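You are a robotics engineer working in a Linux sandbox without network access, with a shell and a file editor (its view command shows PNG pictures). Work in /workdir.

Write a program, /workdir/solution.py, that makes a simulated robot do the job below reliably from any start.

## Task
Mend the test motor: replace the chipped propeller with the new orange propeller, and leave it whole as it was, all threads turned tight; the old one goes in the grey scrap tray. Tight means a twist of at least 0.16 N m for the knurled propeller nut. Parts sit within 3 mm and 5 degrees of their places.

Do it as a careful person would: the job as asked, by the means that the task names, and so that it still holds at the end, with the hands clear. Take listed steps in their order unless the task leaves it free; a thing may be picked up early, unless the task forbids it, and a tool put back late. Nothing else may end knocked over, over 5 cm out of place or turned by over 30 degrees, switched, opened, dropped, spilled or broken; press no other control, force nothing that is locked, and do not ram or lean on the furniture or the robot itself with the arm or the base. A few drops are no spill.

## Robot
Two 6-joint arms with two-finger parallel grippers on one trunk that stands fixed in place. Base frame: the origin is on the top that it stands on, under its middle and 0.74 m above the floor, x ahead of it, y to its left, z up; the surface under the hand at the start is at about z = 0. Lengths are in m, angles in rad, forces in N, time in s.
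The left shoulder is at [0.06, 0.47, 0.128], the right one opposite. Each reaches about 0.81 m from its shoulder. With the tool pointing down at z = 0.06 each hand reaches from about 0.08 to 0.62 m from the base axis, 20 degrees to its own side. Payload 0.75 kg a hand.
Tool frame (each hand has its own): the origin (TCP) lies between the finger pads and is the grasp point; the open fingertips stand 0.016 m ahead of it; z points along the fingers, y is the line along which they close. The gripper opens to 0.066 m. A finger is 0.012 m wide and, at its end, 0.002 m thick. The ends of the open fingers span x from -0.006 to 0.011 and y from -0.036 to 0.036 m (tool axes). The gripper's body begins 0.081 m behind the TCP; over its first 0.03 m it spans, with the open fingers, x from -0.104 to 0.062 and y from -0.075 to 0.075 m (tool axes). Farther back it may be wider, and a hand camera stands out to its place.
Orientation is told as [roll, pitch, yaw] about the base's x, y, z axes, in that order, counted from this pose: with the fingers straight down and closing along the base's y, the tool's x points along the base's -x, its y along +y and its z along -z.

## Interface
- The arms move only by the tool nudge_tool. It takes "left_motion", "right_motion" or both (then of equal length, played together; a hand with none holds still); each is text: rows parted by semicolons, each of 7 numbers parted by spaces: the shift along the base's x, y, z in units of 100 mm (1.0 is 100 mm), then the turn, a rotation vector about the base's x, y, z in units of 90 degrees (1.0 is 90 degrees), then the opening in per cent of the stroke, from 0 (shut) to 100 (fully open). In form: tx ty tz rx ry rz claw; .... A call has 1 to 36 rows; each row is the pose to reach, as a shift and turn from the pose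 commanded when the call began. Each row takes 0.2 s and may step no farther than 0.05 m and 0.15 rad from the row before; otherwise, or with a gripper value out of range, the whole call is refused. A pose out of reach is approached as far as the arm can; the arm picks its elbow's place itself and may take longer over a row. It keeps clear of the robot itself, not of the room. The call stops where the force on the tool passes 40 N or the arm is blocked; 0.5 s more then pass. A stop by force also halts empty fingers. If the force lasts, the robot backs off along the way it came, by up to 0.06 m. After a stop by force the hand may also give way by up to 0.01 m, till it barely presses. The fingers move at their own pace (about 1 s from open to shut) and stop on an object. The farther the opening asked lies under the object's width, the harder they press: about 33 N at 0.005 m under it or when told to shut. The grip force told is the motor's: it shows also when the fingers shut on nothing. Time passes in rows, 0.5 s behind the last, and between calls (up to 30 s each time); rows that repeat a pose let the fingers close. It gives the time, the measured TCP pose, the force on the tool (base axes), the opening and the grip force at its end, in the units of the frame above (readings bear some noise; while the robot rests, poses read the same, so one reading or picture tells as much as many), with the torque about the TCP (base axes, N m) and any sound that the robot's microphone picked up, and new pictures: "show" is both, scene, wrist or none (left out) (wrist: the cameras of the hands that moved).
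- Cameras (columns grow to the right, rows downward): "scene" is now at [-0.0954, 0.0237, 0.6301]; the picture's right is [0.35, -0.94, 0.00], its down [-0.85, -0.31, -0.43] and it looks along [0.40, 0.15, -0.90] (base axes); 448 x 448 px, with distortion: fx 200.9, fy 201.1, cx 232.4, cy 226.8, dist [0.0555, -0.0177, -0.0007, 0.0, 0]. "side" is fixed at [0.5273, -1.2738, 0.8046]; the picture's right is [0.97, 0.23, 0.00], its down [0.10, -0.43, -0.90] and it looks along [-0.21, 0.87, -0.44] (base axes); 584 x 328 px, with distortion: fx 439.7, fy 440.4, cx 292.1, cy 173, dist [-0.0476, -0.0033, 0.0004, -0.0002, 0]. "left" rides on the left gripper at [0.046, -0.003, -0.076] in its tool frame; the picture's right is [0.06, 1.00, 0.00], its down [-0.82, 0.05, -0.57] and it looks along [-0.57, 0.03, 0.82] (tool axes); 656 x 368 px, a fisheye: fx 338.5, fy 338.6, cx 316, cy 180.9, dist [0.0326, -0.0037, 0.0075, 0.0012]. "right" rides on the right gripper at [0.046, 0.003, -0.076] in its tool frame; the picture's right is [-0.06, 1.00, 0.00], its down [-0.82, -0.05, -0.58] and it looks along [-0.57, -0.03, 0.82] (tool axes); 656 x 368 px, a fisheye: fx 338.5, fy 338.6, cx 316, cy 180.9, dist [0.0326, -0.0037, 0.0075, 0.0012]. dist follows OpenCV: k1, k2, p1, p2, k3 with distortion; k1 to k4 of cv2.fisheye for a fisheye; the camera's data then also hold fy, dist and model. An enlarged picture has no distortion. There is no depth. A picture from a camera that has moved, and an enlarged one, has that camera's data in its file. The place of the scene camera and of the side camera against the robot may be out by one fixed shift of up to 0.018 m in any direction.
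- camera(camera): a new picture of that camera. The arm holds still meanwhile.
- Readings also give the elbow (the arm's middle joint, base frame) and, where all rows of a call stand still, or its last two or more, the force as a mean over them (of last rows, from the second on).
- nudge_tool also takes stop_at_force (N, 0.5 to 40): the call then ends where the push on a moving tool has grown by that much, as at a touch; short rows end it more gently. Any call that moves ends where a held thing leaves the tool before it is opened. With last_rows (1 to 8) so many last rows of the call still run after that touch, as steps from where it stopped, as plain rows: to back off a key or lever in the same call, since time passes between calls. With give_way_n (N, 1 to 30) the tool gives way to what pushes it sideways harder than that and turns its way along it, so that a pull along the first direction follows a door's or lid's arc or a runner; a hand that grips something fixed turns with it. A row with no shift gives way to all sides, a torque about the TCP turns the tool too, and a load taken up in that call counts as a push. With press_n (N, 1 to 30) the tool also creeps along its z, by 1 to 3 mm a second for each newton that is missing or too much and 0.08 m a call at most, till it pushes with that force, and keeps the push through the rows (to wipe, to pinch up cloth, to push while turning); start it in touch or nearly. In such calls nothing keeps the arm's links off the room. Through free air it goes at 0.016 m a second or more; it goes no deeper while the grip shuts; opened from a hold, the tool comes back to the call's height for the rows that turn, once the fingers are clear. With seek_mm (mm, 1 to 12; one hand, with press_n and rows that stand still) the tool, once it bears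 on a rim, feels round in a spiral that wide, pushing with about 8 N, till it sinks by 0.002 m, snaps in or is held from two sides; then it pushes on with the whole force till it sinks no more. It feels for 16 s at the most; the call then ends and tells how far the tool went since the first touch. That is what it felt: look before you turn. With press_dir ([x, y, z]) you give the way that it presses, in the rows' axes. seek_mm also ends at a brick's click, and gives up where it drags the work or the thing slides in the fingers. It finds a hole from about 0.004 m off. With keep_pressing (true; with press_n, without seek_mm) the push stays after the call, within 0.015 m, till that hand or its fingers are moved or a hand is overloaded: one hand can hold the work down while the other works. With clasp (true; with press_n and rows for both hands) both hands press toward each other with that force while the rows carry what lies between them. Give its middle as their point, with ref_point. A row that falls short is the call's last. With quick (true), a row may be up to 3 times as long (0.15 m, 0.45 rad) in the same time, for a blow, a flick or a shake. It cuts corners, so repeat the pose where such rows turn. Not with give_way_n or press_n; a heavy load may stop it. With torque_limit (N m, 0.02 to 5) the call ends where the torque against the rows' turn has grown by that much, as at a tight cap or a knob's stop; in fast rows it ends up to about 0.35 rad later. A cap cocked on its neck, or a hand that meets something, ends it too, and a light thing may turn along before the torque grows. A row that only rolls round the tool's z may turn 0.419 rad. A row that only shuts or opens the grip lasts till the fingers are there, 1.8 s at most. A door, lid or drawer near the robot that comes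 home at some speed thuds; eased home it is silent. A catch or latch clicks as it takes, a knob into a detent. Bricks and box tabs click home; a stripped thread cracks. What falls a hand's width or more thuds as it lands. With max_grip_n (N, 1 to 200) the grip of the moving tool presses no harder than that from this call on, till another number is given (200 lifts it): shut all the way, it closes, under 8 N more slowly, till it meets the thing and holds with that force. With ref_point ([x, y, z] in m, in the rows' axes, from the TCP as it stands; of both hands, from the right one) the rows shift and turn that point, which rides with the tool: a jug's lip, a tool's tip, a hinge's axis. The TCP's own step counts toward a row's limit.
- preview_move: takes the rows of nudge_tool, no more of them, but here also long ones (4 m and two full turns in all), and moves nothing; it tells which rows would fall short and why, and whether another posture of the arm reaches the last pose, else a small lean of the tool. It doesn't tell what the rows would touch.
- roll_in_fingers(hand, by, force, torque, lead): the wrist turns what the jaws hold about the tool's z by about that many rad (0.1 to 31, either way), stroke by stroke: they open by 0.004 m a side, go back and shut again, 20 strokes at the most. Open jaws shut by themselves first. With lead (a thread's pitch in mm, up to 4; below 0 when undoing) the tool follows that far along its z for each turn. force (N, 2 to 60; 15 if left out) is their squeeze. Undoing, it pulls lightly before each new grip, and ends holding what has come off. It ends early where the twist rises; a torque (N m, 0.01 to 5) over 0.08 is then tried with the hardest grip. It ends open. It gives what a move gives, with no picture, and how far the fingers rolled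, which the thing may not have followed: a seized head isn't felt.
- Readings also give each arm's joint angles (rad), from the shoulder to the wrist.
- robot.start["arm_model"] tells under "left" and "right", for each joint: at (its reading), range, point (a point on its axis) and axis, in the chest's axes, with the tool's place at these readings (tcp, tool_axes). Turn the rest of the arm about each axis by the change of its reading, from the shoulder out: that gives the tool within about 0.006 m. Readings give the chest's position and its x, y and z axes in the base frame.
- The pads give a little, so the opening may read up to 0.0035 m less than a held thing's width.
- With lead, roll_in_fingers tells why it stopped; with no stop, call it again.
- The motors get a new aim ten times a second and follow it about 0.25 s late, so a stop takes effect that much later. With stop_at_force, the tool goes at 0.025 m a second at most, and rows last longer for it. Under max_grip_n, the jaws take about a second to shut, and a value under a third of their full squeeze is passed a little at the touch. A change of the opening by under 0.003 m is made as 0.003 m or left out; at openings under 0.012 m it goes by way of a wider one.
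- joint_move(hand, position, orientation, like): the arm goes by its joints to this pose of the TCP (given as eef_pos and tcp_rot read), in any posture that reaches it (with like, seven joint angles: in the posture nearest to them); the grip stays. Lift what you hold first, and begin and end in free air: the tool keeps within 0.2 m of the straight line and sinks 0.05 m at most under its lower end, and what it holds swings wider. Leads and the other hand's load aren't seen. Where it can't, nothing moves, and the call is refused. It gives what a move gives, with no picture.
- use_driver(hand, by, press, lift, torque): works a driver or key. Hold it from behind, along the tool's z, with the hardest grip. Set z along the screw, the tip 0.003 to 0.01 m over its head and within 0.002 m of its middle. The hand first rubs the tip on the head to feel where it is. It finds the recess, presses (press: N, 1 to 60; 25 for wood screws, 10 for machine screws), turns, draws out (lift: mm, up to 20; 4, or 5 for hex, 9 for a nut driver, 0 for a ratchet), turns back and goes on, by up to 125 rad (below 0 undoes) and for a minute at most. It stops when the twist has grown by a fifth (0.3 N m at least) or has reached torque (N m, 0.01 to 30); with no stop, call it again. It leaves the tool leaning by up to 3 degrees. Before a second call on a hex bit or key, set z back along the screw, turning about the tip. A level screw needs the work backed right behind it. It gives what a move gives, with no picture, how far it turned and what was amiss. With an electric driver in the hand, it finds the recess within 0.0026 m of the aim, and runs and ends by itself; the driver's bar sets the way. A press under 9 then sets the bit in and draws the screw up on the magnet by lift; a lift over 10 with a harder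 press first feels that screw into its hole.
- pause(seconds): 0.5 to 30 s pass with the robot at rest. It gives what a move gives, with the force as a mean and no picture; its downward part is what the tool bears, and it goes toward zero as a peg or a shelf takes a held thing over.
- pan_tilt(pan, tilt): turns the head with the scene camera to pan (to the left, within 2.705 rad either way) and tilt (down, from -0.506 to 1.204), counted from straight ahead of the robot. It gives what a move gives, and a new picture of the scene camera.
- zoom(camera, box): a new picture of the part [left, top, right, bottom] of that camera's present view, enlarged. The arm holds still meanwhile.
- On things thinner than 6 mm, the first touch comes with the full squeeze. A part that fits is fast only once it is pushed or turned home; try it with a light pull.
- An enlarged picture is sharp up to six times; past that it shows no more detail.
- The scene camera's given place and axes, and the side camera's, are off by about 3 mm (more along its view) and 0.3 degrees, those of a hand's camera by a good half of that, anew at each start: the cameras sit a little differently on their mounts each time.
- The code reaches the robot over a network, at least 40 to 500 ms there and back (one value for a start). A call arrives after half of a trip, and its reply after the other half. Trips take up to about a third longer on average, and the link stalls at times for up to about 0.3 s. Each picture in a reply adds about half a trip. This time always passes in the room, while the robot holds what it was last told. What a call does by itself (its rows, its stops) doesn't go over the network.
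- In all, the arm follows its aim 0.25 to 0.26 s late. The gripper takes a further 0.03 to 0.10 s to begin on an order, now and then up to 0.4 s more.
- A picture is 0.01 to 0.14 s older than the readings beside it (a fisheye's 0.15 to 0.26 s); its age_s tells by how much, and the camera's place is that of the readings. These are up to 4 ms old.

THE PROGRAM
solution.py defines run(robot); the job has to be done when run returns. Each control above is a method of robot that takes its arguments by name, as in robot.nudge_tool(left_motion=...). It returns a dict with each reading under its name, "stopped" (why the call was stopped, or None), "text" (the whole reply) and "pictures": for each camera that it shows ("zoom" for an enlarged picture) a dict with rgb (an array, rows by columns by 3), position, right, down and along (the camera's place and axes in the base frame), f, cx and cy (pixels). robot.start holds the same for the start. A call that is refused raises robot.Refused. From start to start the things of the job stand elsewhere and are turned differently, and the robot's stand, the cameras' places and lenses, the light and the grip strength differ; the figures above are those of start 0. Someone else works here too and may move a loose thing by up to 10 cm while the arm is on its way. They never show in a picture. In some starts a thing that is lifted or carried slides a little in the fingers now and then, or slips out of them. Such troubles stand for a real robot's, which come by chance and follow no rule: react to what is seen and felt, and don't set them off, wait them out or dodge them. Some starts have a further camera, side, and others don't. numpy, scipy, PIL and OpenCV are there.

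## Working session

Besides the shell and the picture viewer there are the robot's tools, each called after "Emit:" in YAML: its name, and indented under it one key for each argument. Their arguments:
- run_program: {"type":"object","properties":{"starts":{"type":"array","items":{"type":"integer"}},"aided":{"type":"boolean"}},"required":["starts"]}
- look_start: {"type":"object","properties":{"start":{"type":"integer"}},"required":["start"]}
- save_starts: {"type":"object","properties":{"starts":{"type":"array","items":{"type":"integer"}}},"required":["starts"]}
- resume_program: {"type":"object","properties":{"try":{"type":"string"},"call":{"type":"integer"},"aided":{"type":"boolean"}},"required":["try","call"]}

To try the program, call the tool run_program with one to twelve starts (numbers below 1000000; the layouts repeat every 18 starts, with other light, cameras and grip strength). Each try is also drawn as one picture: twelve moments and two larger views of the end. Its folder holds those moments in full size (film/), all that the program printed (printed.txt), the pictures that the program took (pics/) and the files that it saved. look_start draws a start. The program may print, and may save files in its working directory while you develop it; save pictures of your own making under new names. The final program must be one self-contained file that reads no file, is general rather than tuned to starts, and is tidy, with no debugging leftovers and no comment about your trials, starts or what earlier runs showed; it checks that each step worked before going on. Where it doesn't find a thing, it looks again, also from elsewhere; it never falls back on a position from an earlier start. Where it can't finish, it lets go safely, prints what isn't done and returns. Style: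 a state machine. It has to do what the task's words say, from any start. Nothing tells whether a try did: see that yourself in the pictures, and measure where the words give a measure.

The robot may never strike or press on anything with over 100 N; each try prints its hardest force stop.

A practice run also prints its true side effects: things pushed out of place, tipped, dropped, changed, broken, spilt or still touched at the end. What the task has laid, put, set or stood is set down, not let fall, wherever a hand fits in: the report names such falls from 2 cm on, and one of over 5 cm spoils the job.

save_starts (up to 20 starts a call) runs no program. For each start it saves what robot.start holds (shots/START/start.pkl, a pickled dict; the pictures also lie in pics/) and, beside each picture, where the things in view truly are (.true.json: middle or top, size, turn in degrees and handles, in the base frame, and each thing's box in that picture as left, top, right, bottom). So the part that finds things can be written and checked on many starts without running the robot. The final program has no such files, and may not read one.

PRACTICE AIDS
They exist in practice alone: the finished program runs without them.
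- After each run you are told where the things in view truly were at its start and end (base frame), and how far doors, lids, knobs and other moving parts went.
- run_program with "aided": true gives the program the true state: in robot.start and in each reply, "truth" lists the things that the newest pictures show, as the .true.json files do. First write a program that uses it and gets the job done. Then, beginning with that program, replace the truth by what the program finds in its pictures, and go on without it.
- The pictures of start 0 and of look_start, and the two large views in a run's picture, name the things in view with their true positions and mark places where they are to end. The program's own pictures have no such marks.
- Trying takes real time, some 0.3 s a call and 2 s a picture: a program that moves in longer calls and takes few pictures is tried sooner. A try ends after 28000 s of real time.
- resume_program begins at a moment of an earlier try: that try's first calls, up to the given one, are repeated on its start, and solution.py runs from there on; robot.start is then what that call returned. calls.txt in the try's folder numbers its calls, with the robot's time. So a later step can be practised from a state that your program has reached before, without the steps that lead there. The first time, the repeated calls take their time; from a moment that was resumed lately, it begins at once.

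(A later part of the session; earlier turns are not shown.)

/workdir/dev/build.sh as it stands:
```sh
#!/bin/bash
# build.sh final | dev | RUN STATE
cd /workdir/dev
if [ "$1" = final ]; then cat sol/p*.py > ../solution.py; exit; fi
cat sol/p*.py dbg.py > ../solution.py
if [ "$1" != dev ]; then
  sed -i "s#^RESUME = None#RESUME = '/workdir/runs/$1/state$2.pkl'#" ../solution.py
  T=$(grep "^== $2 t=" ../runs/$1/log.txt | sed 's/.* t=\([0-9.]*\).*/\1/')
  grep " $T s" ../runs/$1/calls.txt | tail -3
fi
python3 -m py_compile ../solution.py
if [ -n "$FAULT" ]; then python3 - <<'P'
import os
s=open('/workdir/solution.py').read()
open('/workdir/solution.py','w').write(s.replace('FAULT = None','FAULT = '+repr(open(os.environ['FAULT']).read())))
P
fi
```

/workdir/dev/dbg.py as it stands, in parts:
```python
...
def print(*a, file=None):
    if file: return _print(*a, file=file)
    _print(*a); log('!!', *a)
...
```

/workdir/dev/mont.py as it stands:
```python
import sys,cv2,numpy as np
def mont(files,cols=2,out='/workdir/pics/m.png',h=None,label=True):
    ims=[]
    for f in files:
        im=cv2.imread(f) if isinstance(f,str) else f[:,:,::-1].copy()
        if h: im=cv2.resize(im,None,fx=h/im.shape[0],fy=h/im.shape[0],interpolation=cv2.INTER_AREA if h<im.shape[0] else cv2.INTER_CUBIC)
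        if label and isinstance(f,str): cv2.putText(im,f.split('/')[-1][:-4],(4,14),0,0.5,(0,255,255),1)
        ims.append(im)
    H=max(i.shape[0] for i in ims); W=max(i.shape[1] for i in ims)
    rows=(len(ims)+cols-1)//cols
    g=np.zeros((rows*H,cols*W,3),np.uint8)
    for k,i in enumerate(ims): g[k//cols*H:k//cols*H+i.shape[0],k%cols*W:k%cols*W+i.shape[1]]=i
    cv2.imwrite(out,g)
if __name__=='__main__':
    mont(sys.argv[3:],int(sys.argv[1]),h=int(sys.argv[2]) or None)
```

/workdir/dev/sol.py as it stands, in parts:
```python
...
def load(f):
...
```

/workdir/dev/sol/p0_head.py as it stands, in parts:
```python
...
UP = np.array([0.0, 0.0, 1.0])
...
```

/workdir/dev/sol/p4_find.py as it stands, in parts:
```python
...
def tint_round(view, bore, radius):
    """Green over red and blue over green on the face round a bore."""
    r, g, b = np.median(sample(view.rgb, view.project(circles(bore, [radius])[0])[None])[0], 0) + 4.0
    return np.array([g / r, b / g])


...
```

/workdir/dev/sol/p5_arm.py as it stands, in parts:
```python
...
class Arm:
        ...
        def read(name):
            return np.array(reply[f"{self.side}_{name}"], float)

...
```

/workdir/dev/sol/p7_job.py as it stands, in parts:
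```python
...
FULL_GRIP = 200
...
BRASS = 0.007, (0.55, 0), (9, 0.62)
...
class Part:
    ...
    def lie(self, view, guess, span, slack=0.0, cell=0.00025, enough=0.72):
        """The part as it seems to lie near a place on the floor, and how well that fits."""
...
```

```bash
cd /workdir/dev; cat sol/p5_arm.py; cat dbg.py f_loop.py; cat st.sh lp.sh
```

```text
# ---------------------------------------------------------------- the arm

JOINTS = [0, 1, 3, 4, 5, 6]
SHOULDER, ELBOW, ROLL = 1, 2, 5
ROLL_RANGE = 3.03
FULL_GAP = 0.066
STRETCH = 0.585          # the wrist's distance from the shoulder up to which the arm steers well
FOLDED = 0.22            # nearer than this, the hand may meet the arm's own base
LINK_LENGTH = 0.303      # of the upper arm and of the forearm
HAND_LENGTH = 0.2        # from the wrist to the TCP


class Arm:
    """An arm steered by its joints, so that their sag and friction can be made up for.

    place and axes are the tool's true pose: the reading with the error that the camera last showed.
    """

    def __init__(self, robot, side):
        self.robot, self.side = robot, side
        model = robot.start["arm_model"][side]
        chest, frame = np.array(robot.start["chest position"]), np.array(robot.start["chest axes"]).T
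        self.pivots = chest + np.array(model["point"])[JOINTS] @ frame.T
        self.hinges = unit(np.array(model["axis"])[JOINTS] @ frame.T)
        self.rest, self.ranges = np.array(model["at"])[JOINTS], np.array(model["range"])[JOINTS].T
        self.rest_place = chest + frame @ model["tcp"]
        self.rest_axes = Rotation.from_matrix(frame @ np.array(model["tool_axes"]).T).as_matrix()
        self.shoulder = self.pivots[SHOULDER]
        self.place_error, self.axes_error = np.zeros(3), np.eye(3)
        self.learnt_lag = np.zeros((2, 6))
        self.opening, self.heard = 100, ""
        self.least_width = -1.0              # under this the fingers have lost what they carry
        self.note(robot.start)
        self.aim = None

    def note(self, reply):
        def read(name):
            return np.array(reply[f"{self.side}_{name}"], float)

        self.read_place = read("eef_pos")
        self.read_axes = Rotation.from_euler("xyz", read("tcp_rot")).as_matrix() @ FINGERS_DOWN
        self.joints = self.solve(self.read_place, self.read_axes, read("joint angles")[JOINTS])
        self.force, self.twist = read("force"), float(read("wrist_torque")[2])
        self.width, self.still = float(read("gripper_width")), False
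        self.heard += str(reply.get("heard") or "")

    def come_to_rest(self):
        """Pictures are older than their readings, so they are taken only once the arm has stood for a while."""
        if not self.still:
            self.note(self.robot.pause(seconds=0.5))
            self.still = True

    @property
    def place(self):
        return self.read_place + self.place_error

    @property
    def axes(self):
        return self.axes_error @ self.read_axes

    def forward(self, joints):
        """The tool's place and axes, and their slopes, at these joint angles."""
        axes, shift, pivots, hinges = np.eye(3), np.zeros(3), [], []
        for pivot, hinge, change in zip(self.pivots, self.hinges, joints - self.rest):
            pivots.append(axes @ pivot + shift)
            hinges.append(axes @ hinge)
            turn = turn_by(hinge * change)
            shift, axes = shift + axes @ (pivot - turn @ pivot), axes @ turn
        place = axes @ self.rest_place + shift
        return place, axes @ self.rest_axes, np.hstack([np.cross(hinges, place - np.array(pivots)), hinges]).T

    def solve(self, place, axes, joints):
        joints = joints.copy()
        for _ in range(40):
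            here, facing, slopes = self.forward(joints)
            error = np.r_[place - here, turn_of(axes @ facing.T)]
            if np.abs(error).max() < 1e-6:
                break
            step = np.linalg.solve(slopes.T @ slopes + 1e-6 * np.eye(6), slopes.T @ error)
            joints += step * min(1.0, 0.2 / np.abs(step).max())
        return joints

    def posture(self, place, axes):
        """Joint angles that put the tool truly at this pose."""
        seed = self.joints.copy()
        seed[0] = -bearing(place - self.shoulder)
        seed[ROLL] = nearest(yaw_of(axes) + seed[0])
        return self.solve(place - self.place_error, self.axes_error.T @ axes, seed)

    def wrist(self, place, axes):
        """The way from the shoulder to the wrist at this pose."""
        return place - self.place_error - HAND_LENGTH * self.axes_error.T @ axes[:, 2] - self.shoulder

    def stretch(self, place, axes):
        return float(np.linalg.norm(self.wrist(place, axes)))

    def elbow_side(self, place, axes):
        """How far to the left the back of the elbow stands at this pose."""
        x, y, z = wrist = self.wrist(place, axes)
        slope = math.atan2(math.hypot(x, y), z) - math.acos(min(self.stretch(place, axes) / (2 * LINK_LENGTH), 1))
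        back = turn_by(bearing(wrist) * UP) @ [LINK_LENGTH * math.sin(slope) - 0.085, 0.03, 0]
        return (self.shoulder + self.place_error + back)[1]

    def reaching(self, place, yaw, pitch=0.0, about=None, limit=STRETCH):
        """The tool's axes, with as little outward lean (about a level line) as brings the place within reach."""
        across = bearing(place - self.shoulder) - math.pi / 2
        hinge = heading(across if about is None else nearest(about, across, math.pi))
        for lean in np.arange(0, 0.7, 0.005):
            axes = turn_by(lean * hinge) @ tool_axes(yaw, pitch)
            if self.stretch(place, axes) < limit:
                return axes
        raise Trouble("a place is out of reach")

    def can_take(self, place, axes):
        """Whether a pose lies well within the arm's reach and the ranges of its joints."""
        if not FOLDED < self.stretch(place, axes) < STRETCH:
            return False
        joints = self.posture(place, axes)
        return bool(np.all((joints > self.ranges[0] + 0.12) & (joints < self.ranges[1] - 0.12)))

    def roll_for(self, place, yaw):
        """The last joint's angle at which the tool has this yaw."""
        return nearest(yaw - bearing(place - self.shoulder))

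    def lags(self, joints):
        """How far each joint's aim leads it when it moves backward (first row) or forward."""
        far = apart(self.forward(joints)[0], self.shoulder) - 0.26
        sag = np.array([-0.7, -11 - 60 * far, -7.5, 0, 1.5, 0]) / 1000
        friction = np.array([2.9, 14 + 25 * far, 8.5, 2.5, 5, 3]) / 1000
        return np.array([sag - friction, sag + friction]) + self.learnt_lag

    def send(self, rows, **options):
        """Play rows of shift, turn and opening; gives why they were stopped, if they were."""
        text = ";".join(" ".join(f"{x:.6f}" for x in (*shift * 10, *turn / (math.pi / 2), opening))
                        for shift, turn, opening in rows)
        try:
            reply = self.robot.nudge_tool(**{f"{self.side}_motion": text}, **options)
        except self.robot.Refused as refusal:
            self.aim = None
            raise Trouble(f"a move was refused ({refusal})")
        self.note(reply)
        stopped = reply["stopped"] or next((key for key in reply if "out of reach" in key), None)
        if stopped:
            self.aim = None
        return stopped

    def take_aim(self):
        """Make the commanded pose known again: a move by the joints to where the arm already is."""
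        self.aim = self.joints + self.lags(self.joints).mean(0)
        place, axes, _ = self.forward(self.aim)
        try:
            self.note(self.robot.joint_move(
                hand=self.side, position=place.tolist(), like=np.insert(self.aim, 2, 0).tolist(),
                orientation=Rotation.from_matrix(axes @ FINGERS_DOWN).as_euler("xyz").tolist()))
        except self.robot.Refused:
            self.aim = self.joints.copy()

    def follow(self, aims, openings=None, **options):
        """Aim the joints at these angles in turn, with rows between them where a step is too long."""
        if self.aim is None:
            self.take_aim()
        steps = []
        for before, aim, opening in zip([self.aim] + aims, aims, openings or [self.opening] * len(aims)):
            motion = self.forward((before + aim) / 2)[2] @ (aim - before)
            count = math.ceil(max(np.linalg.norm(motion[:3]) / 0.045, np.linalg.norm(motion[3:]) / 0.14, 1))
            steps += [(before + (aim - before) * k / count, opening) for k in range(1, count + 1)]
        for first in range(0, len(steps), 22):
            place, axes, _ = self.forward(self.aim)
            poses = [(*self.forward(aim)[:2], opening) for aim, opening in steps[first:first + 22]]
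            self.aim = steps[first + len(poses) - 1][0]
            stopped = self.send([(p - place, turn_of(a @ axes.T), opening) for p, a, opening in poses], **options)
            if stopped:
                raise Trouble(f"a move was stopped ({stopped})")
            if self.width < self.least_width:
                self.least_width = -1.0
                raise Trouble("it is no longer in the fingers")

    def sparing(self, move):
        """The same small move with the stiffest joints left still, where others can stand in."""
        slopes = self.forward(self.joints)[2] * np.array([5, 5, 1, 0.15, 0.15, 0.15])[:, None]
        free = np.ones(6, bool)
        for joint, least in ((SHOULDER, 0.004), (ELBOW, 0.002)):
            if abs(move[joint]) < least:
                free[joint] = False
                move[free] += np.linalg.lstsq(slopes[:, free], slopes[:, joint] * move[joint], rcond=None)[0]
                move[joint] = 0
        return np.where(np.abs(move) < np.array([0.0005, 0, 0, 0.0015, 0.0015, 0.004]), 0, move)

    def go(self, place, axes, pace=0.025):
        """Move the wrist along a line, but not in toward the shoulder, each joint aimed ahead by its lag."""
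        if self.aim is None:
            self.take_aim()
        start, goal = self.joints, self.posture(place, axes)
        if abs(goal[ROLL]) > ROLL_RANGE:
            raise Trouble("the wrist cannot turn that far")
        move, path = goal - start, []
        (here, facing, _), (there, to_face, _) = self.forward(start), self.forward(goal)
        turn = abs(move[ROLL] - move[0]) + np.linalg.norm(to_face[:, 2] - facing[:, 2])
        count = math.ceil(max(np.linalg.norm(there - here) / pace, turn / 0.11, 1))
        ends = np.array([here - HAND_LENGTH * facing[:, 2], there - HAND_LENGTH * to_face[:, 2]]) - self.shoulder
        for t in np.arange(1, count + 1) / count:
            between, wrist = self.forward(start + t * move)[1], [1 - t, t] @ ends
            wrist[:2] *= max(1.0, min(*np.hypot(*ends.T[:2]), 0.3) / np.hypot(*wrist[:2]))
            path.append(self.solve(self.shoulder + wrist + HAND_LENGTH * between[:, 2], between, start + t * move))
        if count == 1:
            path = [start + self.sparing(move)]
        aims, lag = [], self.aim - start
        for before, joints in zip([start] + path, path):
            lags, way = self.lags(joints), np.sign(np.round(joints - before, 4))
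            resting = 0.8 * np.clip(lag, *lags) + 0.2 * lags.mean(0)
            lag = np.where(way == 0, resting, np.where(way > 0, lags[1], lags[0]))
            aims.append(joints + lag)
        self.follow(aims)
        missed = np.clip(path[-1] - self.joints, -0.006, 0.006) * (0.45 if count == 1 else 0.2)
        self.learnt_lag = np.clip(self.learnt_lag + np.array([way < 0, way > 0]) * missed, -0.015, 0.015)

    def settle(self, place, axes, within=0.0005, height=0.001, tries=8):
        """Move till the tool is that near to a pose, or bears on something."""
        learnt = self.learnt_lag.copy()
        for _ in range(tries):
            if (apart(place, self.place) < within and abs(place[2] - self.place[2]) < height
                    and np.linalg.norm(turn_of(axes @ self.axes.T)) < 0.012 + 5 * within):
                return
            self.go(place, axes, pace=0.01)
            if self.force[2] > 18:
                self.learnt_lag = learnt
                return

    def slide(self, place, axes, step=0.003):
        """Go up or down in short, steered steps; gives False where something is in the way."""
        way, learnt, stalls = np.sign(place[2] - self.place[2]), self.learnt_lag.copy(), 0
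        for _ in range(40):
            height = self.place[2]
            left = (place[2] - height) * way
            if left < 0.0007:
                return True
            self.go(at(place, height + way * min(step, left)), axes)
            resistance = -way * self.force[2]
            stalls = stalls + 1 if resistance > 11 and (self.place[2] - height) * way < 0.4 * min(step, left) else 0
            if stalls > 1 or resistance > 22:
                break
        self.learnt_lag = learnt
        return False

    def press(self, force, until):
        """Push down harder and harder, up to a force, till that sound is heard; then draw back."""
        depth, stopped = 0.0, None
        while not stopped and until not in self.heard and self.force[2] < force and depth < 0.06:
            step = 0.002 if self.force[2] < 15 else 0.0012
            depth, stopped = depth + step, self.send([(-step * UP, np.zeros(3), self.opening)])
        self.send([((depth + 0.012) * k / 4 * UP, np.zeros(3), self.opening) for k in range(1, 5)])
        self.aim = None

    def grip(self, gap, force=15):
        """Work the fingers, with the arm aimed so that it neither pushes nor sinks meanwhile."""
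        if self.aim is None:
            self.take_aim()
        lags, before = self.lags(self.joints), self.opening
        aim = self.joints + np.clip(self.aim - self.joints, *(0.3 * lags + 0.7 * lags.mean(0)))
        self.opening, self.least_width = min(100.0, 100 * gap / FULL_GAP), -1.0
        self.follow([aim, aim], [before, self.opening], max_grip_n=force)

    def roll(self, to, pace=0.41, **options):
        """Turn the last joint alone to that angle; gives why it stopped short, if it did."""
        if self.aim is None:
            self.take_aim()
        angle = to - self.aim[ROLL]
        turn, count = self.forward(self.aim)[2][3:, ROLL] * angle, max(1, math.ceil(abs(angle) / pace))
        self.aim = np.r_[self.aim[:ROLL], to]
        return self.send([(np.zeros(3), turn * k / count, self.opening) for k in range(1, count + 1)], **options)




# ================= development wrapper
import pickle, traceback, os
np.set_printoptions(precision=1, suppress=True, linewidth=200)
RESUME = None
TINT = [0, 0]
FAULT = None
def log(*a):
    with open('log.txt', 'a') as f: print(*a, file=f)
_print = print
def print(*a, file=None):
    if file: return _print(*a, file=file)
    _print(*a); log('!!', *a)
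class Proxy:
    def __init__(s, robot):
        s._r = robot; s.start = robot.start; s.Refused = robot.Refused; s.t = robot.start.get('time_s', 0); s.truth = {}; s.n = 0
    def __getattr__(s, k):
        f = getattr(s._r, k)
        def g(**kw):
            r = f(**kw); s.t = r.get('time_s', s.t); s.n += 1
            for o in r.get('truth') or []: s.truth[o['name']] = dict(o, t=s.t)
            for l in r.get('text', '').split('\n'):
                if 'sound' in l.lower() or 'heard' in l.lower(): log('      SOUND', s.t, l, {k: v for k, v in r.items() if 'hear' in k or 'sound' in k})
            if any('out of reach' in x for x in r): log('      SHORT', s.t, k, [v for x, v in r.items() if 'out of reach' in x])
            if r.get('stopped'): log('      STOP', s.t, k, r['stopped'])
            return r
        return g
def mm(x): return np.round(np.asarray(x, float) * 1000, 1)
def wrap(owner, name, after):
    f = owner[name] if isinstance(owner, dict) else getattr(owner, name)
    def g(*a, **k):
        r = f(*a, **k)
        try: after(r, *a, **k)
        except Exception: traceback.print_exc()
        return r
    if isinstance(owner, dict): owner[name] = g
    else: setattr(owner, name, g)
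def run(robot):
    P = Proxy(robot); G = globals(); G = Job.work.__globals__
    def say(*a): log('   ', *a)
    wrap(Eyes, 'look', lambda r, e: say('look', P.t, e.fixed, mm(e.arm.place_error), np.degrees(turn_of(e.arm.axes_error)), 'tcp', mm(e.arm.place)))
    wrap(G, 'blade_direction', lambda r, *a: say('blades', round(math.degrees(r[0]), 1), round(r[1], 2)))
    wrap(G, 'find_rectangle', lambda r, v, g, sp, h, *a: h is TRAY_HALVES and say('trayshare', round(r[2], 2)))
    wrap(G, 'tint_round', lambda r, *a: TINT.__setitem__(slice(None), r))
    wrap(G, 'countersink', lambda r, *a: say('sink', round(r, 1)))
    def swung(r, j, tips, *a):
        if isinstance(tips, Part): tips = a[0]
        P.camera(camera='scene'); o = P.truth.get('thick washer' if j.washer.upside_down else 'knurled propeller nut'); say('swing', P.t, 'tips', mm(j.arm.place + j.arm.axes @ PINCH), 'aim', mm(tips), 'pitch', round(math.degrees(pitch_of(j.arm.axes))), 'F', j.arm.force, 'NU', o and (o['t'], mm(o['centre']), o['tilt']))
    wrap(Job, 'swing', swung); wrap(Job, 'tip_down', swung); wrap(Job, 'tipping_spot', lambda r, *a: say('tipspot', mm(r[0]), round(math.degrees(r[1]))))
    wrap(G, 'likeness', lambda r, *a: say('likeness', round(r, 2)))
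    _rest = Arm.come_to_rest
    def come_to_rest(a):
        p, st = a.read_place, a.still; _rest(a)
        if not st and np.abs(a.read_place - p).max() > 0.0004: say('creep', mm(a.read_place - p))
    Arm.come_to_rest = come_to_rest
    import zlib
    def pose(v):
        with open('poses.txt', 'a') as f: f.write(f'{zlib.crc32(np.ascontiguousarray(v.rgb).tobytes())} {P.t} ' + ' '.join(f'{x:.6f}' for x in np.r_[v.place, v.axes.ravel()]) + '\n')
    for nm in ('look', 'close_up', 'overview'): wrap(Eyes, nm, lambda r, *a, **k: pose(r))
    wrap(G, 'ring_tilt', lambda r, v, rad, m, *a: say('tilt', mm(r[0] - m), round(math.degrees(r[1]), 1)))
    wrap(G, 'ring_on_shaft', lambda r, *a: say('onshaft', mm(r[0]), round(r[1], 2)))
    wrap(G, 'find_ring', lambda r, v, rad, g, *a, **k: len(rad) == 1 and say('tip', mm(r[0][:2]), 'd', mm(r[0] - g)[:2], round(r[1], 2)))
    wrap(Arm, 'press', lambda r, a, *b, **k: say('press', P.t, r, 'tcp', mm(a.place), 'F', a.force, mm(a.width)))
    wrap(G, 'find_plate', lambda r, *a: say('plate', mm(r[0][:2]), round(math.degrees(r[1]), 1), round(r[2], 2)))
    wrap(Part, 'find', lambda r, p, v, g, *a, **k: (k.get('cell') != 0.0006 and a[-1] != 0.0007) and say('find', p.name, mm(r[0]), 'd', mm(r[0] - g), round(r[1], 2)))
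    wrap(Part, 'recognise', lambda r, p, v, g, *a, **k: say('recog', p.name, round(r, 2), 'tint %.2f %.2f' % tuple(TINT)))
    wrap(Part, 'lie', lambda r, p, v, g, *a, **k: k.get("cell") != 0.0007 and r[0].tilt and say('lie', p.name, mm(r[0].place), round(math.degrees(r[0].yaw)), round(math.degrees(r[0].tilt)), round(r[1], 2)))
    wrap(Job, 'approach', lambda r, j, p, *a, **k: say('approach', mm(p.place), np.degrees(r)))
    wrap(Job, 'likely_places', lambda r, *a: say('likely', [mm(x) for x in r]))
    wrap(Job, 'see_tray', lambda r, j, *a: say('tray', mm(j.tray[0]), round(math.degrees(j.tray[1]), 1)))
    wrap(Job, 'check_hold', lambda r, j: say('hold', r, mm(j.hold), round(math.degrees(j.hold_skew), 1)))
    wrap(Job, 'choose_stance', lambda r, j: say('stance', np.degrees(j.stance), 'mount', mm(j.eyes.mount - j.eyes.told_mount), round(j.eyes.mount_fit, 2), 'mat', mm(j.eyes.mat).ravel()))
    wrap(Arm, 'slide', lambda r, a, p, *b, **k: say('slide', P.t, r, mm(p - a.place), 'z', mm(a.place[2]), 'F', a.force))
    wrap(Arm, 'settle', lambda r, a, p, *b, **k: say('settle', P.t, mm(p - a.place)))
    wrap(Arm, 'grip', lambda r, a, g, *b: say('grip', P.t, mm(g), mm(a.width), 'tcp', mm(a.place), 'F', a.force))
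    wrap(Arm, 'roll', lambda r, a, to, **k: say('roll', P.t, round(to, 2), round(a.joints[ROLL], 3), 'T', a.twist, 'tcp', mm(a.place), 'F', a.force, mm(a.width)))
    if RESUME:
        job = pickle.load(open(RESUME, 'rb')) if False else None
        job = Job.__new__(Job); job.__dict__ = unpack(pickle.load(open(RESUME, 'rb')), P)
    else:
        job = Job(P)
    if FAULT: exec(FAULT, dict(G, job=job, P=P, say=say))
    step = job.next_step; count = [0]
    def next_step():
        st, part = step(); count[0] += 1
        names = ('stand', 'nut', 'washer', 'spinner', 'propeller')
        log(f'== {count[0]} t={P.t} {st.name} {part.name if part else ""}', ' '.join(f"[{n.split()[0][:5]}{n.split()[-1][:3]} {mm(o['centre'])} {o['yaw']:.0f} {o['tilt']:.0f}]" for n, o in P.truth.items() if any(k in n for k in names) and 'centre' in o))
        pickle.dump(pack(job), open(f'state{count[0]}.pkl', 'wb'))
        return st, part
    job.next_step = next_step
    try: job.work()
    except SystemExit: pass
def pack(job):
    parts = [k for k, v in job.__dict__.items() if isinstance(v, Part) and k not in ('held', 'lost')]
    def p(v):
        if isinstance(v, Part): return ('PART', [k for k in parts if getattr(job, k) is v][0])
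        if isinstance(v, (Arm, Eyes, View, Plan)): return ('OBJ', type(v).__name__, {k: p(x) for k, x in v.__dict__.items() if k not in ('robot', 'arm', 'tone')})
        if isinstance(v, list): return [p(x) for x in v]
        return v
    return {k: p(v) for k, v in job.__dict__.items() if k not in ('robot', 'visits', 'troubles') and k not in parts and not callable(v)}, {k: getattr(job, k).__dict__ for k in parts}
def unpack(data, robot):
    d, ps = data; parts = {}
    for k, v in ps.items(): parts[k] = Part.__new__(Part); parts[k].__dict__ = dict(v, tilt=v.get('tilt', 0.0))
    def u(v):
        if isinstance(v, tuple) and len(v) and isinstance(v[0], str) and v[0] == 'PART': return parts[v[1]]
        if isinstance(v, tuple) and len(v) and isinstance(v[0], str) and v[0] == 'OBJ':
            c = dict(Arm=Arm, Eyes=Eyes, View=View, Plan=Plan)[v[1]]; o = c.__new__(c); o.__dict__ = {k: u(x) for k, x in v[2].items()}
            if c is View: o.tone = 50 * np.log(o.rgb.astype(np.float32) + 12)
            return o
        if isinstance(v, list): return [u(x) for x in v]
        return v
    d = {k: u(v) for k, v in d.items()}; d.update(parts, robot=robot, visits=Counter(), troubles=(Trouble, getattr(robot, 'Refused', Trouble), ValueError, cv2.error))
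    d['arm'].__dict__.setdefault('least_width', -1.0); d.pop('nut_upside_down', False)
    d['arm'].robot = d['eyes'].robot = robot; d['eyes'].arm = d['arm']
    return d
import random
rnd = random.Random(int(abs(P.start['left_eef_pos'][0]) * 1e6) + 1)
WHICH = job.nut
ROUNDS = 6
n = [0]
_sa, _ns, _search = job.set_aside, job.next_step, job.search
def truth(tag):
    P.camera(camera='scene'); P.camera(camera='left')
    o = P.truth.get('knurled propeller nut' if WHICH is job.nut else 'thick washer')
    say(tag, n[0], P.t, o and (o['t'], np.round(np.array(o['centre']) * 1000, 1), round(o['yaw']), round(o['tilt'])), 'stand', np.round(job.stand * 1000))
def set_aside(part):
    if part is not WHICH or job.awkward and n[0]: return _sa(part)
    if n[0] >= ROUNDS: raise SystemExit
    n[0] += 1
    job.visits.clear()
    arm = job.arm
    spot, _ = job.free_spot(part)
    job.travel(at(job.stand, TRAVEL_HEIGHT), *job.stance)
    way = at(spot - job.stand, 0); far = np.linalg.norm(way); d = rnd.uniform(0, 0.09)
    _f = arm.follow
    def follow(aims, *a, **k):
        k0 = int(d / 0.025)
        aims = (aims + [aims[-1]] * 4)[:k0 + 5]
        arm.least_width = -1; arm.opening = 50
        return _f(aims, [0] * k0 + [50] * (len(aims) - k0))
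    arm.follow = follow
    try:
        p = at(spot, TRAVEL_HEIGHT); arm.go(p, arm.reaching(p, *job.stance))
    except Trouble: pass
    finally: del arm.follow
    arm.grip(0); P.pause(seconds=3)
    raise Trouble('DROPPED')
def search(part):
    try: return _search(part)
    finally:
        truth('AFTER_SEARCH')
        if job.visits[State.SEARCH, part] > 2 and job.lost: raise SystemExit
def next_step():
    if n[0] and not job.lost and not job.held and WHICH not in job.on_motor: return State.PICK_UP, WHICH
    return _ns()
job.set_aside, job.next_step, job.search = set_aside, next_step, search
#!/bin/bash
# st.sh RUN from to [width]
awk -v a=$2 -v b=$3 '/^== /{n=$2} n>=a && n<=b' /workdir/runs/$1/log.txt | grep -v creep | sed 's/motorsta/ST/; s/orangpro/NEW/; s/whitecon/SP/; s/chipppro/OLD/; s/thickwas/WA/; s/knurlnut/NU/; s/  */ /g' | cut -c1-${4:-230}
#!/bin/bash
# lp.sh RUN [t0 t1]: short log of a drop loop
awk '/SET_ASIDE (nut|washer)/{f=1} f' /workdir/runs/$1/log.txt | awk -v a=${2:-0} -v b=${3:-99999} '/^==/{split($3,x,"="); t=x[2]} t>=a && t<=b' | awk '/lie /{l=$0; if (p) print l; next} /likely/{p=0} /look/{p=1} {print}' | grep -E "^==|^!!|AFTER|likely \[a|approach|STOP|${4:-XXX}" | sed -E 's/\[(motor|orang|white|chipp|thick)[a-z]* \[[^]]*\] [-0-9]* [-0-9]*\] ?//g; s/array//g; s/  +/ /g' | cut -c1-170
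```

```bash
cd /workdir/dev; cp -r sol sol_bak5; ./build.sh final; cat sol.py show.py; ls ../runs | tail -8; ./lp.sh 057_start2 | head -80
```

```text
import glob,sys,json,pickle
for _f in sorted(glob.glob('/workdir/dev/sol/p*.py')): exec(open(_f).read())
from mont import mont
np.set_printoptions(precision=4, suppress=True, linewidth=200)
import zlib,os
def load(f):
    d=json.load(open(f[:-4]+'.json')); d['rgb']=cv2.imread(f)[:,:,::-1].copy(); v=View(d); v.t=None
    p=os.path.dirname(f)+'/../poses.txt'
    if os.path.exists(p):
        c=str(zlib.crc32(v.rgb.tobytes()))
        for l in open(p):
            w=l.split()
            if w[0]==c: x=np.array(w[1:],float); v.t,v.place,v.axes=x[0],x[1:4],x[4:].reshape(3,3)
    return v
exec(open('/workdir/dev/sol.py').read())
r,t0,t1=sys.argv[1],float(sys.argv[2]),float(sys.argv[3])
fs=[]
for f in sorted(glob.glob(f'/workdir/runs/{r}/pics/*.png'), key=lambda f:int(os.path.basename(f).split('_')[0])):
    try: v=load(f)
    except Exception: continue
    if v.t is not None and t0<=v.t<=t1: fs.append(f); print(os.path.basename(f), v.t)
os.system(f'python3 /workdir/dev/mont.py {sys.argv[4] if len(sys.argv)>4 else 3} {sys.argv[5] if len(sys.argv)>5 else 330} '+' '.join(fs))
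056_start310
056_start311
057_start0
057_start1
057_start2
057_start3
057_start4
057_start5
== 6 t=248.0 SET_ASIDE nut [knurlnut [375. 105. 135.] 22 0]
!! SET_ASIDE (nut): DROPPED
== 7 t=262.4 SEARCH nut [knurlnut [229. 43. 13.] 44 90]
 AFTER_SEARCH 1 385.1 (385.1, ([229., 43., 13.]), 44, 90) stand [392. 101. 0.]
!! SEARCH (nut): it cannot be found
== 8 t=385.1 SEARCH nut [knurlnut [229. 43. 13.] 44 90]
 AFTER_SEARCH 1 526.4 (526.4, ([229., 43., 13.]), 44, 90) stand [392. 101. 0.]
!! SEARCH (nut): it cannot be found
== 9 t=526.4 SEARCH nut [knurlnut [229. 43. 13.] 44 90]
 AFTER_SEARCH 1 637.1 (637.1, ([229., 43., 13.]), 44, 90) stand [392. 101. 0.]
```

```bash
cd /workdir/dev; python3 show.py 057_start2 262 385 4 300; grep -n "likely" ../runs/057_start2/log.txt | head -12
```

```text
193_zoom.png 271.1
196_zoom.png 278.2
198_zoom.png 285.4
200_zoom.png 292.3
203_zoom.png 298.2
205_zoom.png 304.4
207_zoom.png 311.3
211_left.png 321.9
215_left.png 336.1
219_left.png 347.4
222_left.png 358.2
227_left.png 373.5
133:    likely []
142:    likely []
150:    likely []
151:    likely []
158:    likely []
167:    likely []
169:    likely []
177:    likely []
187:    likely []
191:    likely []
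203:    likely []
215:    likely []
```

View /workdir/pics/m.png

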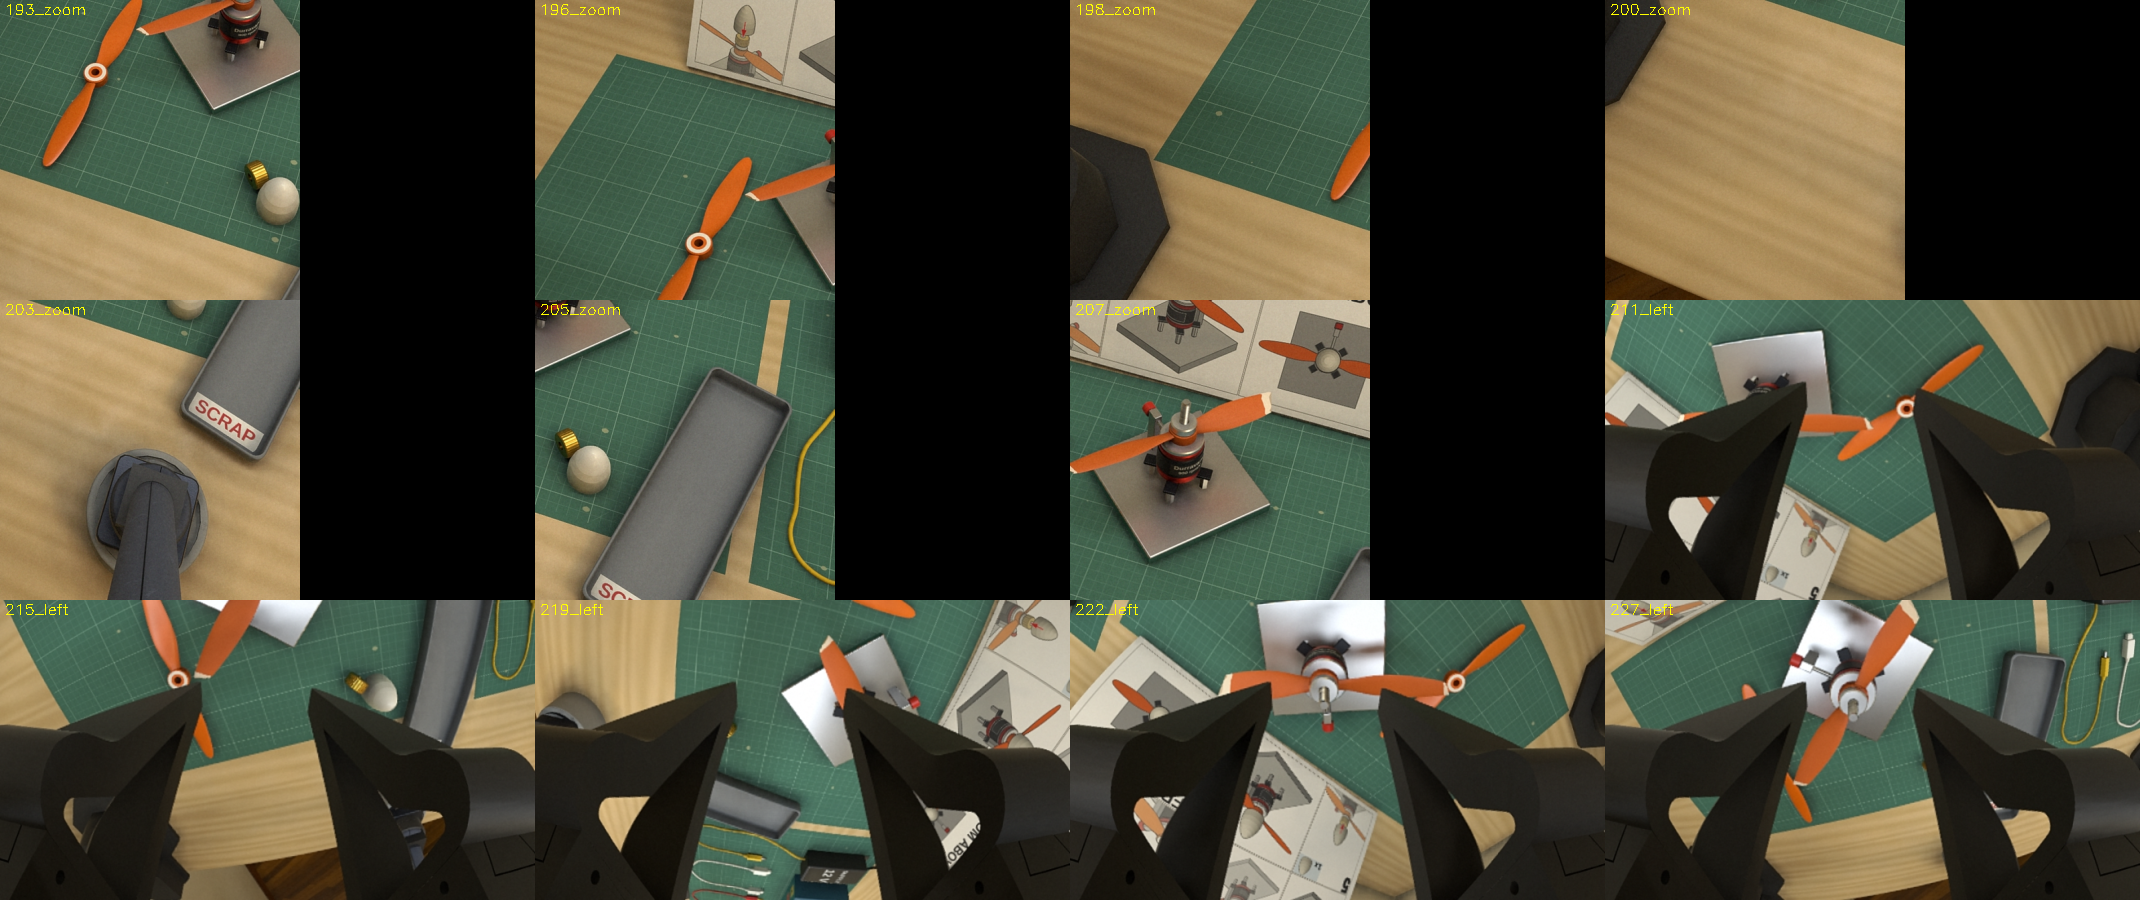

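```bash
cd /workdir/dev; cat > t_s2.py <<'E'
exec(open('sol.py').read())
import time
nut = Part("nut", 0.014, 0.026, 0.097, (0.0043, 0.012), BRASS, FULL_GRIP)
for f in ('193_zoom','205_zoom','215_left'):
    v=load(f'/workdir/runs/057_start2/pics/{f}.png')
    g=np.array([0.246,0.039,0])
    t=time.time()
    seen,score=nut.lie(v,g,0.04,cell=0.0007)
    print(f,seen.place,np.degrees([seen.yaw,seen.tilt]),score,tint_round(v,seen.place+nut.height*UP,0.007),time.time()-t, v.rgb.shape)
E
python3 t_s2.py; grep -n "find spinner\|hold" ../runs/057_start2/log.txt | head
```

```text
193_zoom [ 0.2474  0.0383 -0.    ] [133.7868  91.5186] 0.7145389199256897 [0.707  0.2694] 0.19918513298034668 (448, 448, 3)
205_zoom [ 0.2474  0.0383 -0.    ] [133.9813  91.3853] 0.7018086671829225 [0.7196 0.2718] 0.18248510360717773 (448, 448, 3)
215_left [ 0.2453  0.0383 -0.    ] [132.0218  88.7075] 0.8808290839195252 [0.8358 0.375 ] 0.18524384498596191 (368, 656, 3)
19:    find spinner [392.1 101.1 139. ] d [-0.3  0.5 -0. ] 0.88
33:    find spinner [247.8  32.2  69.8] d [ 1.2  0.6 -0.7] 0.93
34:    hold True [  3.1  -0.2 -27.3] 14.2
```

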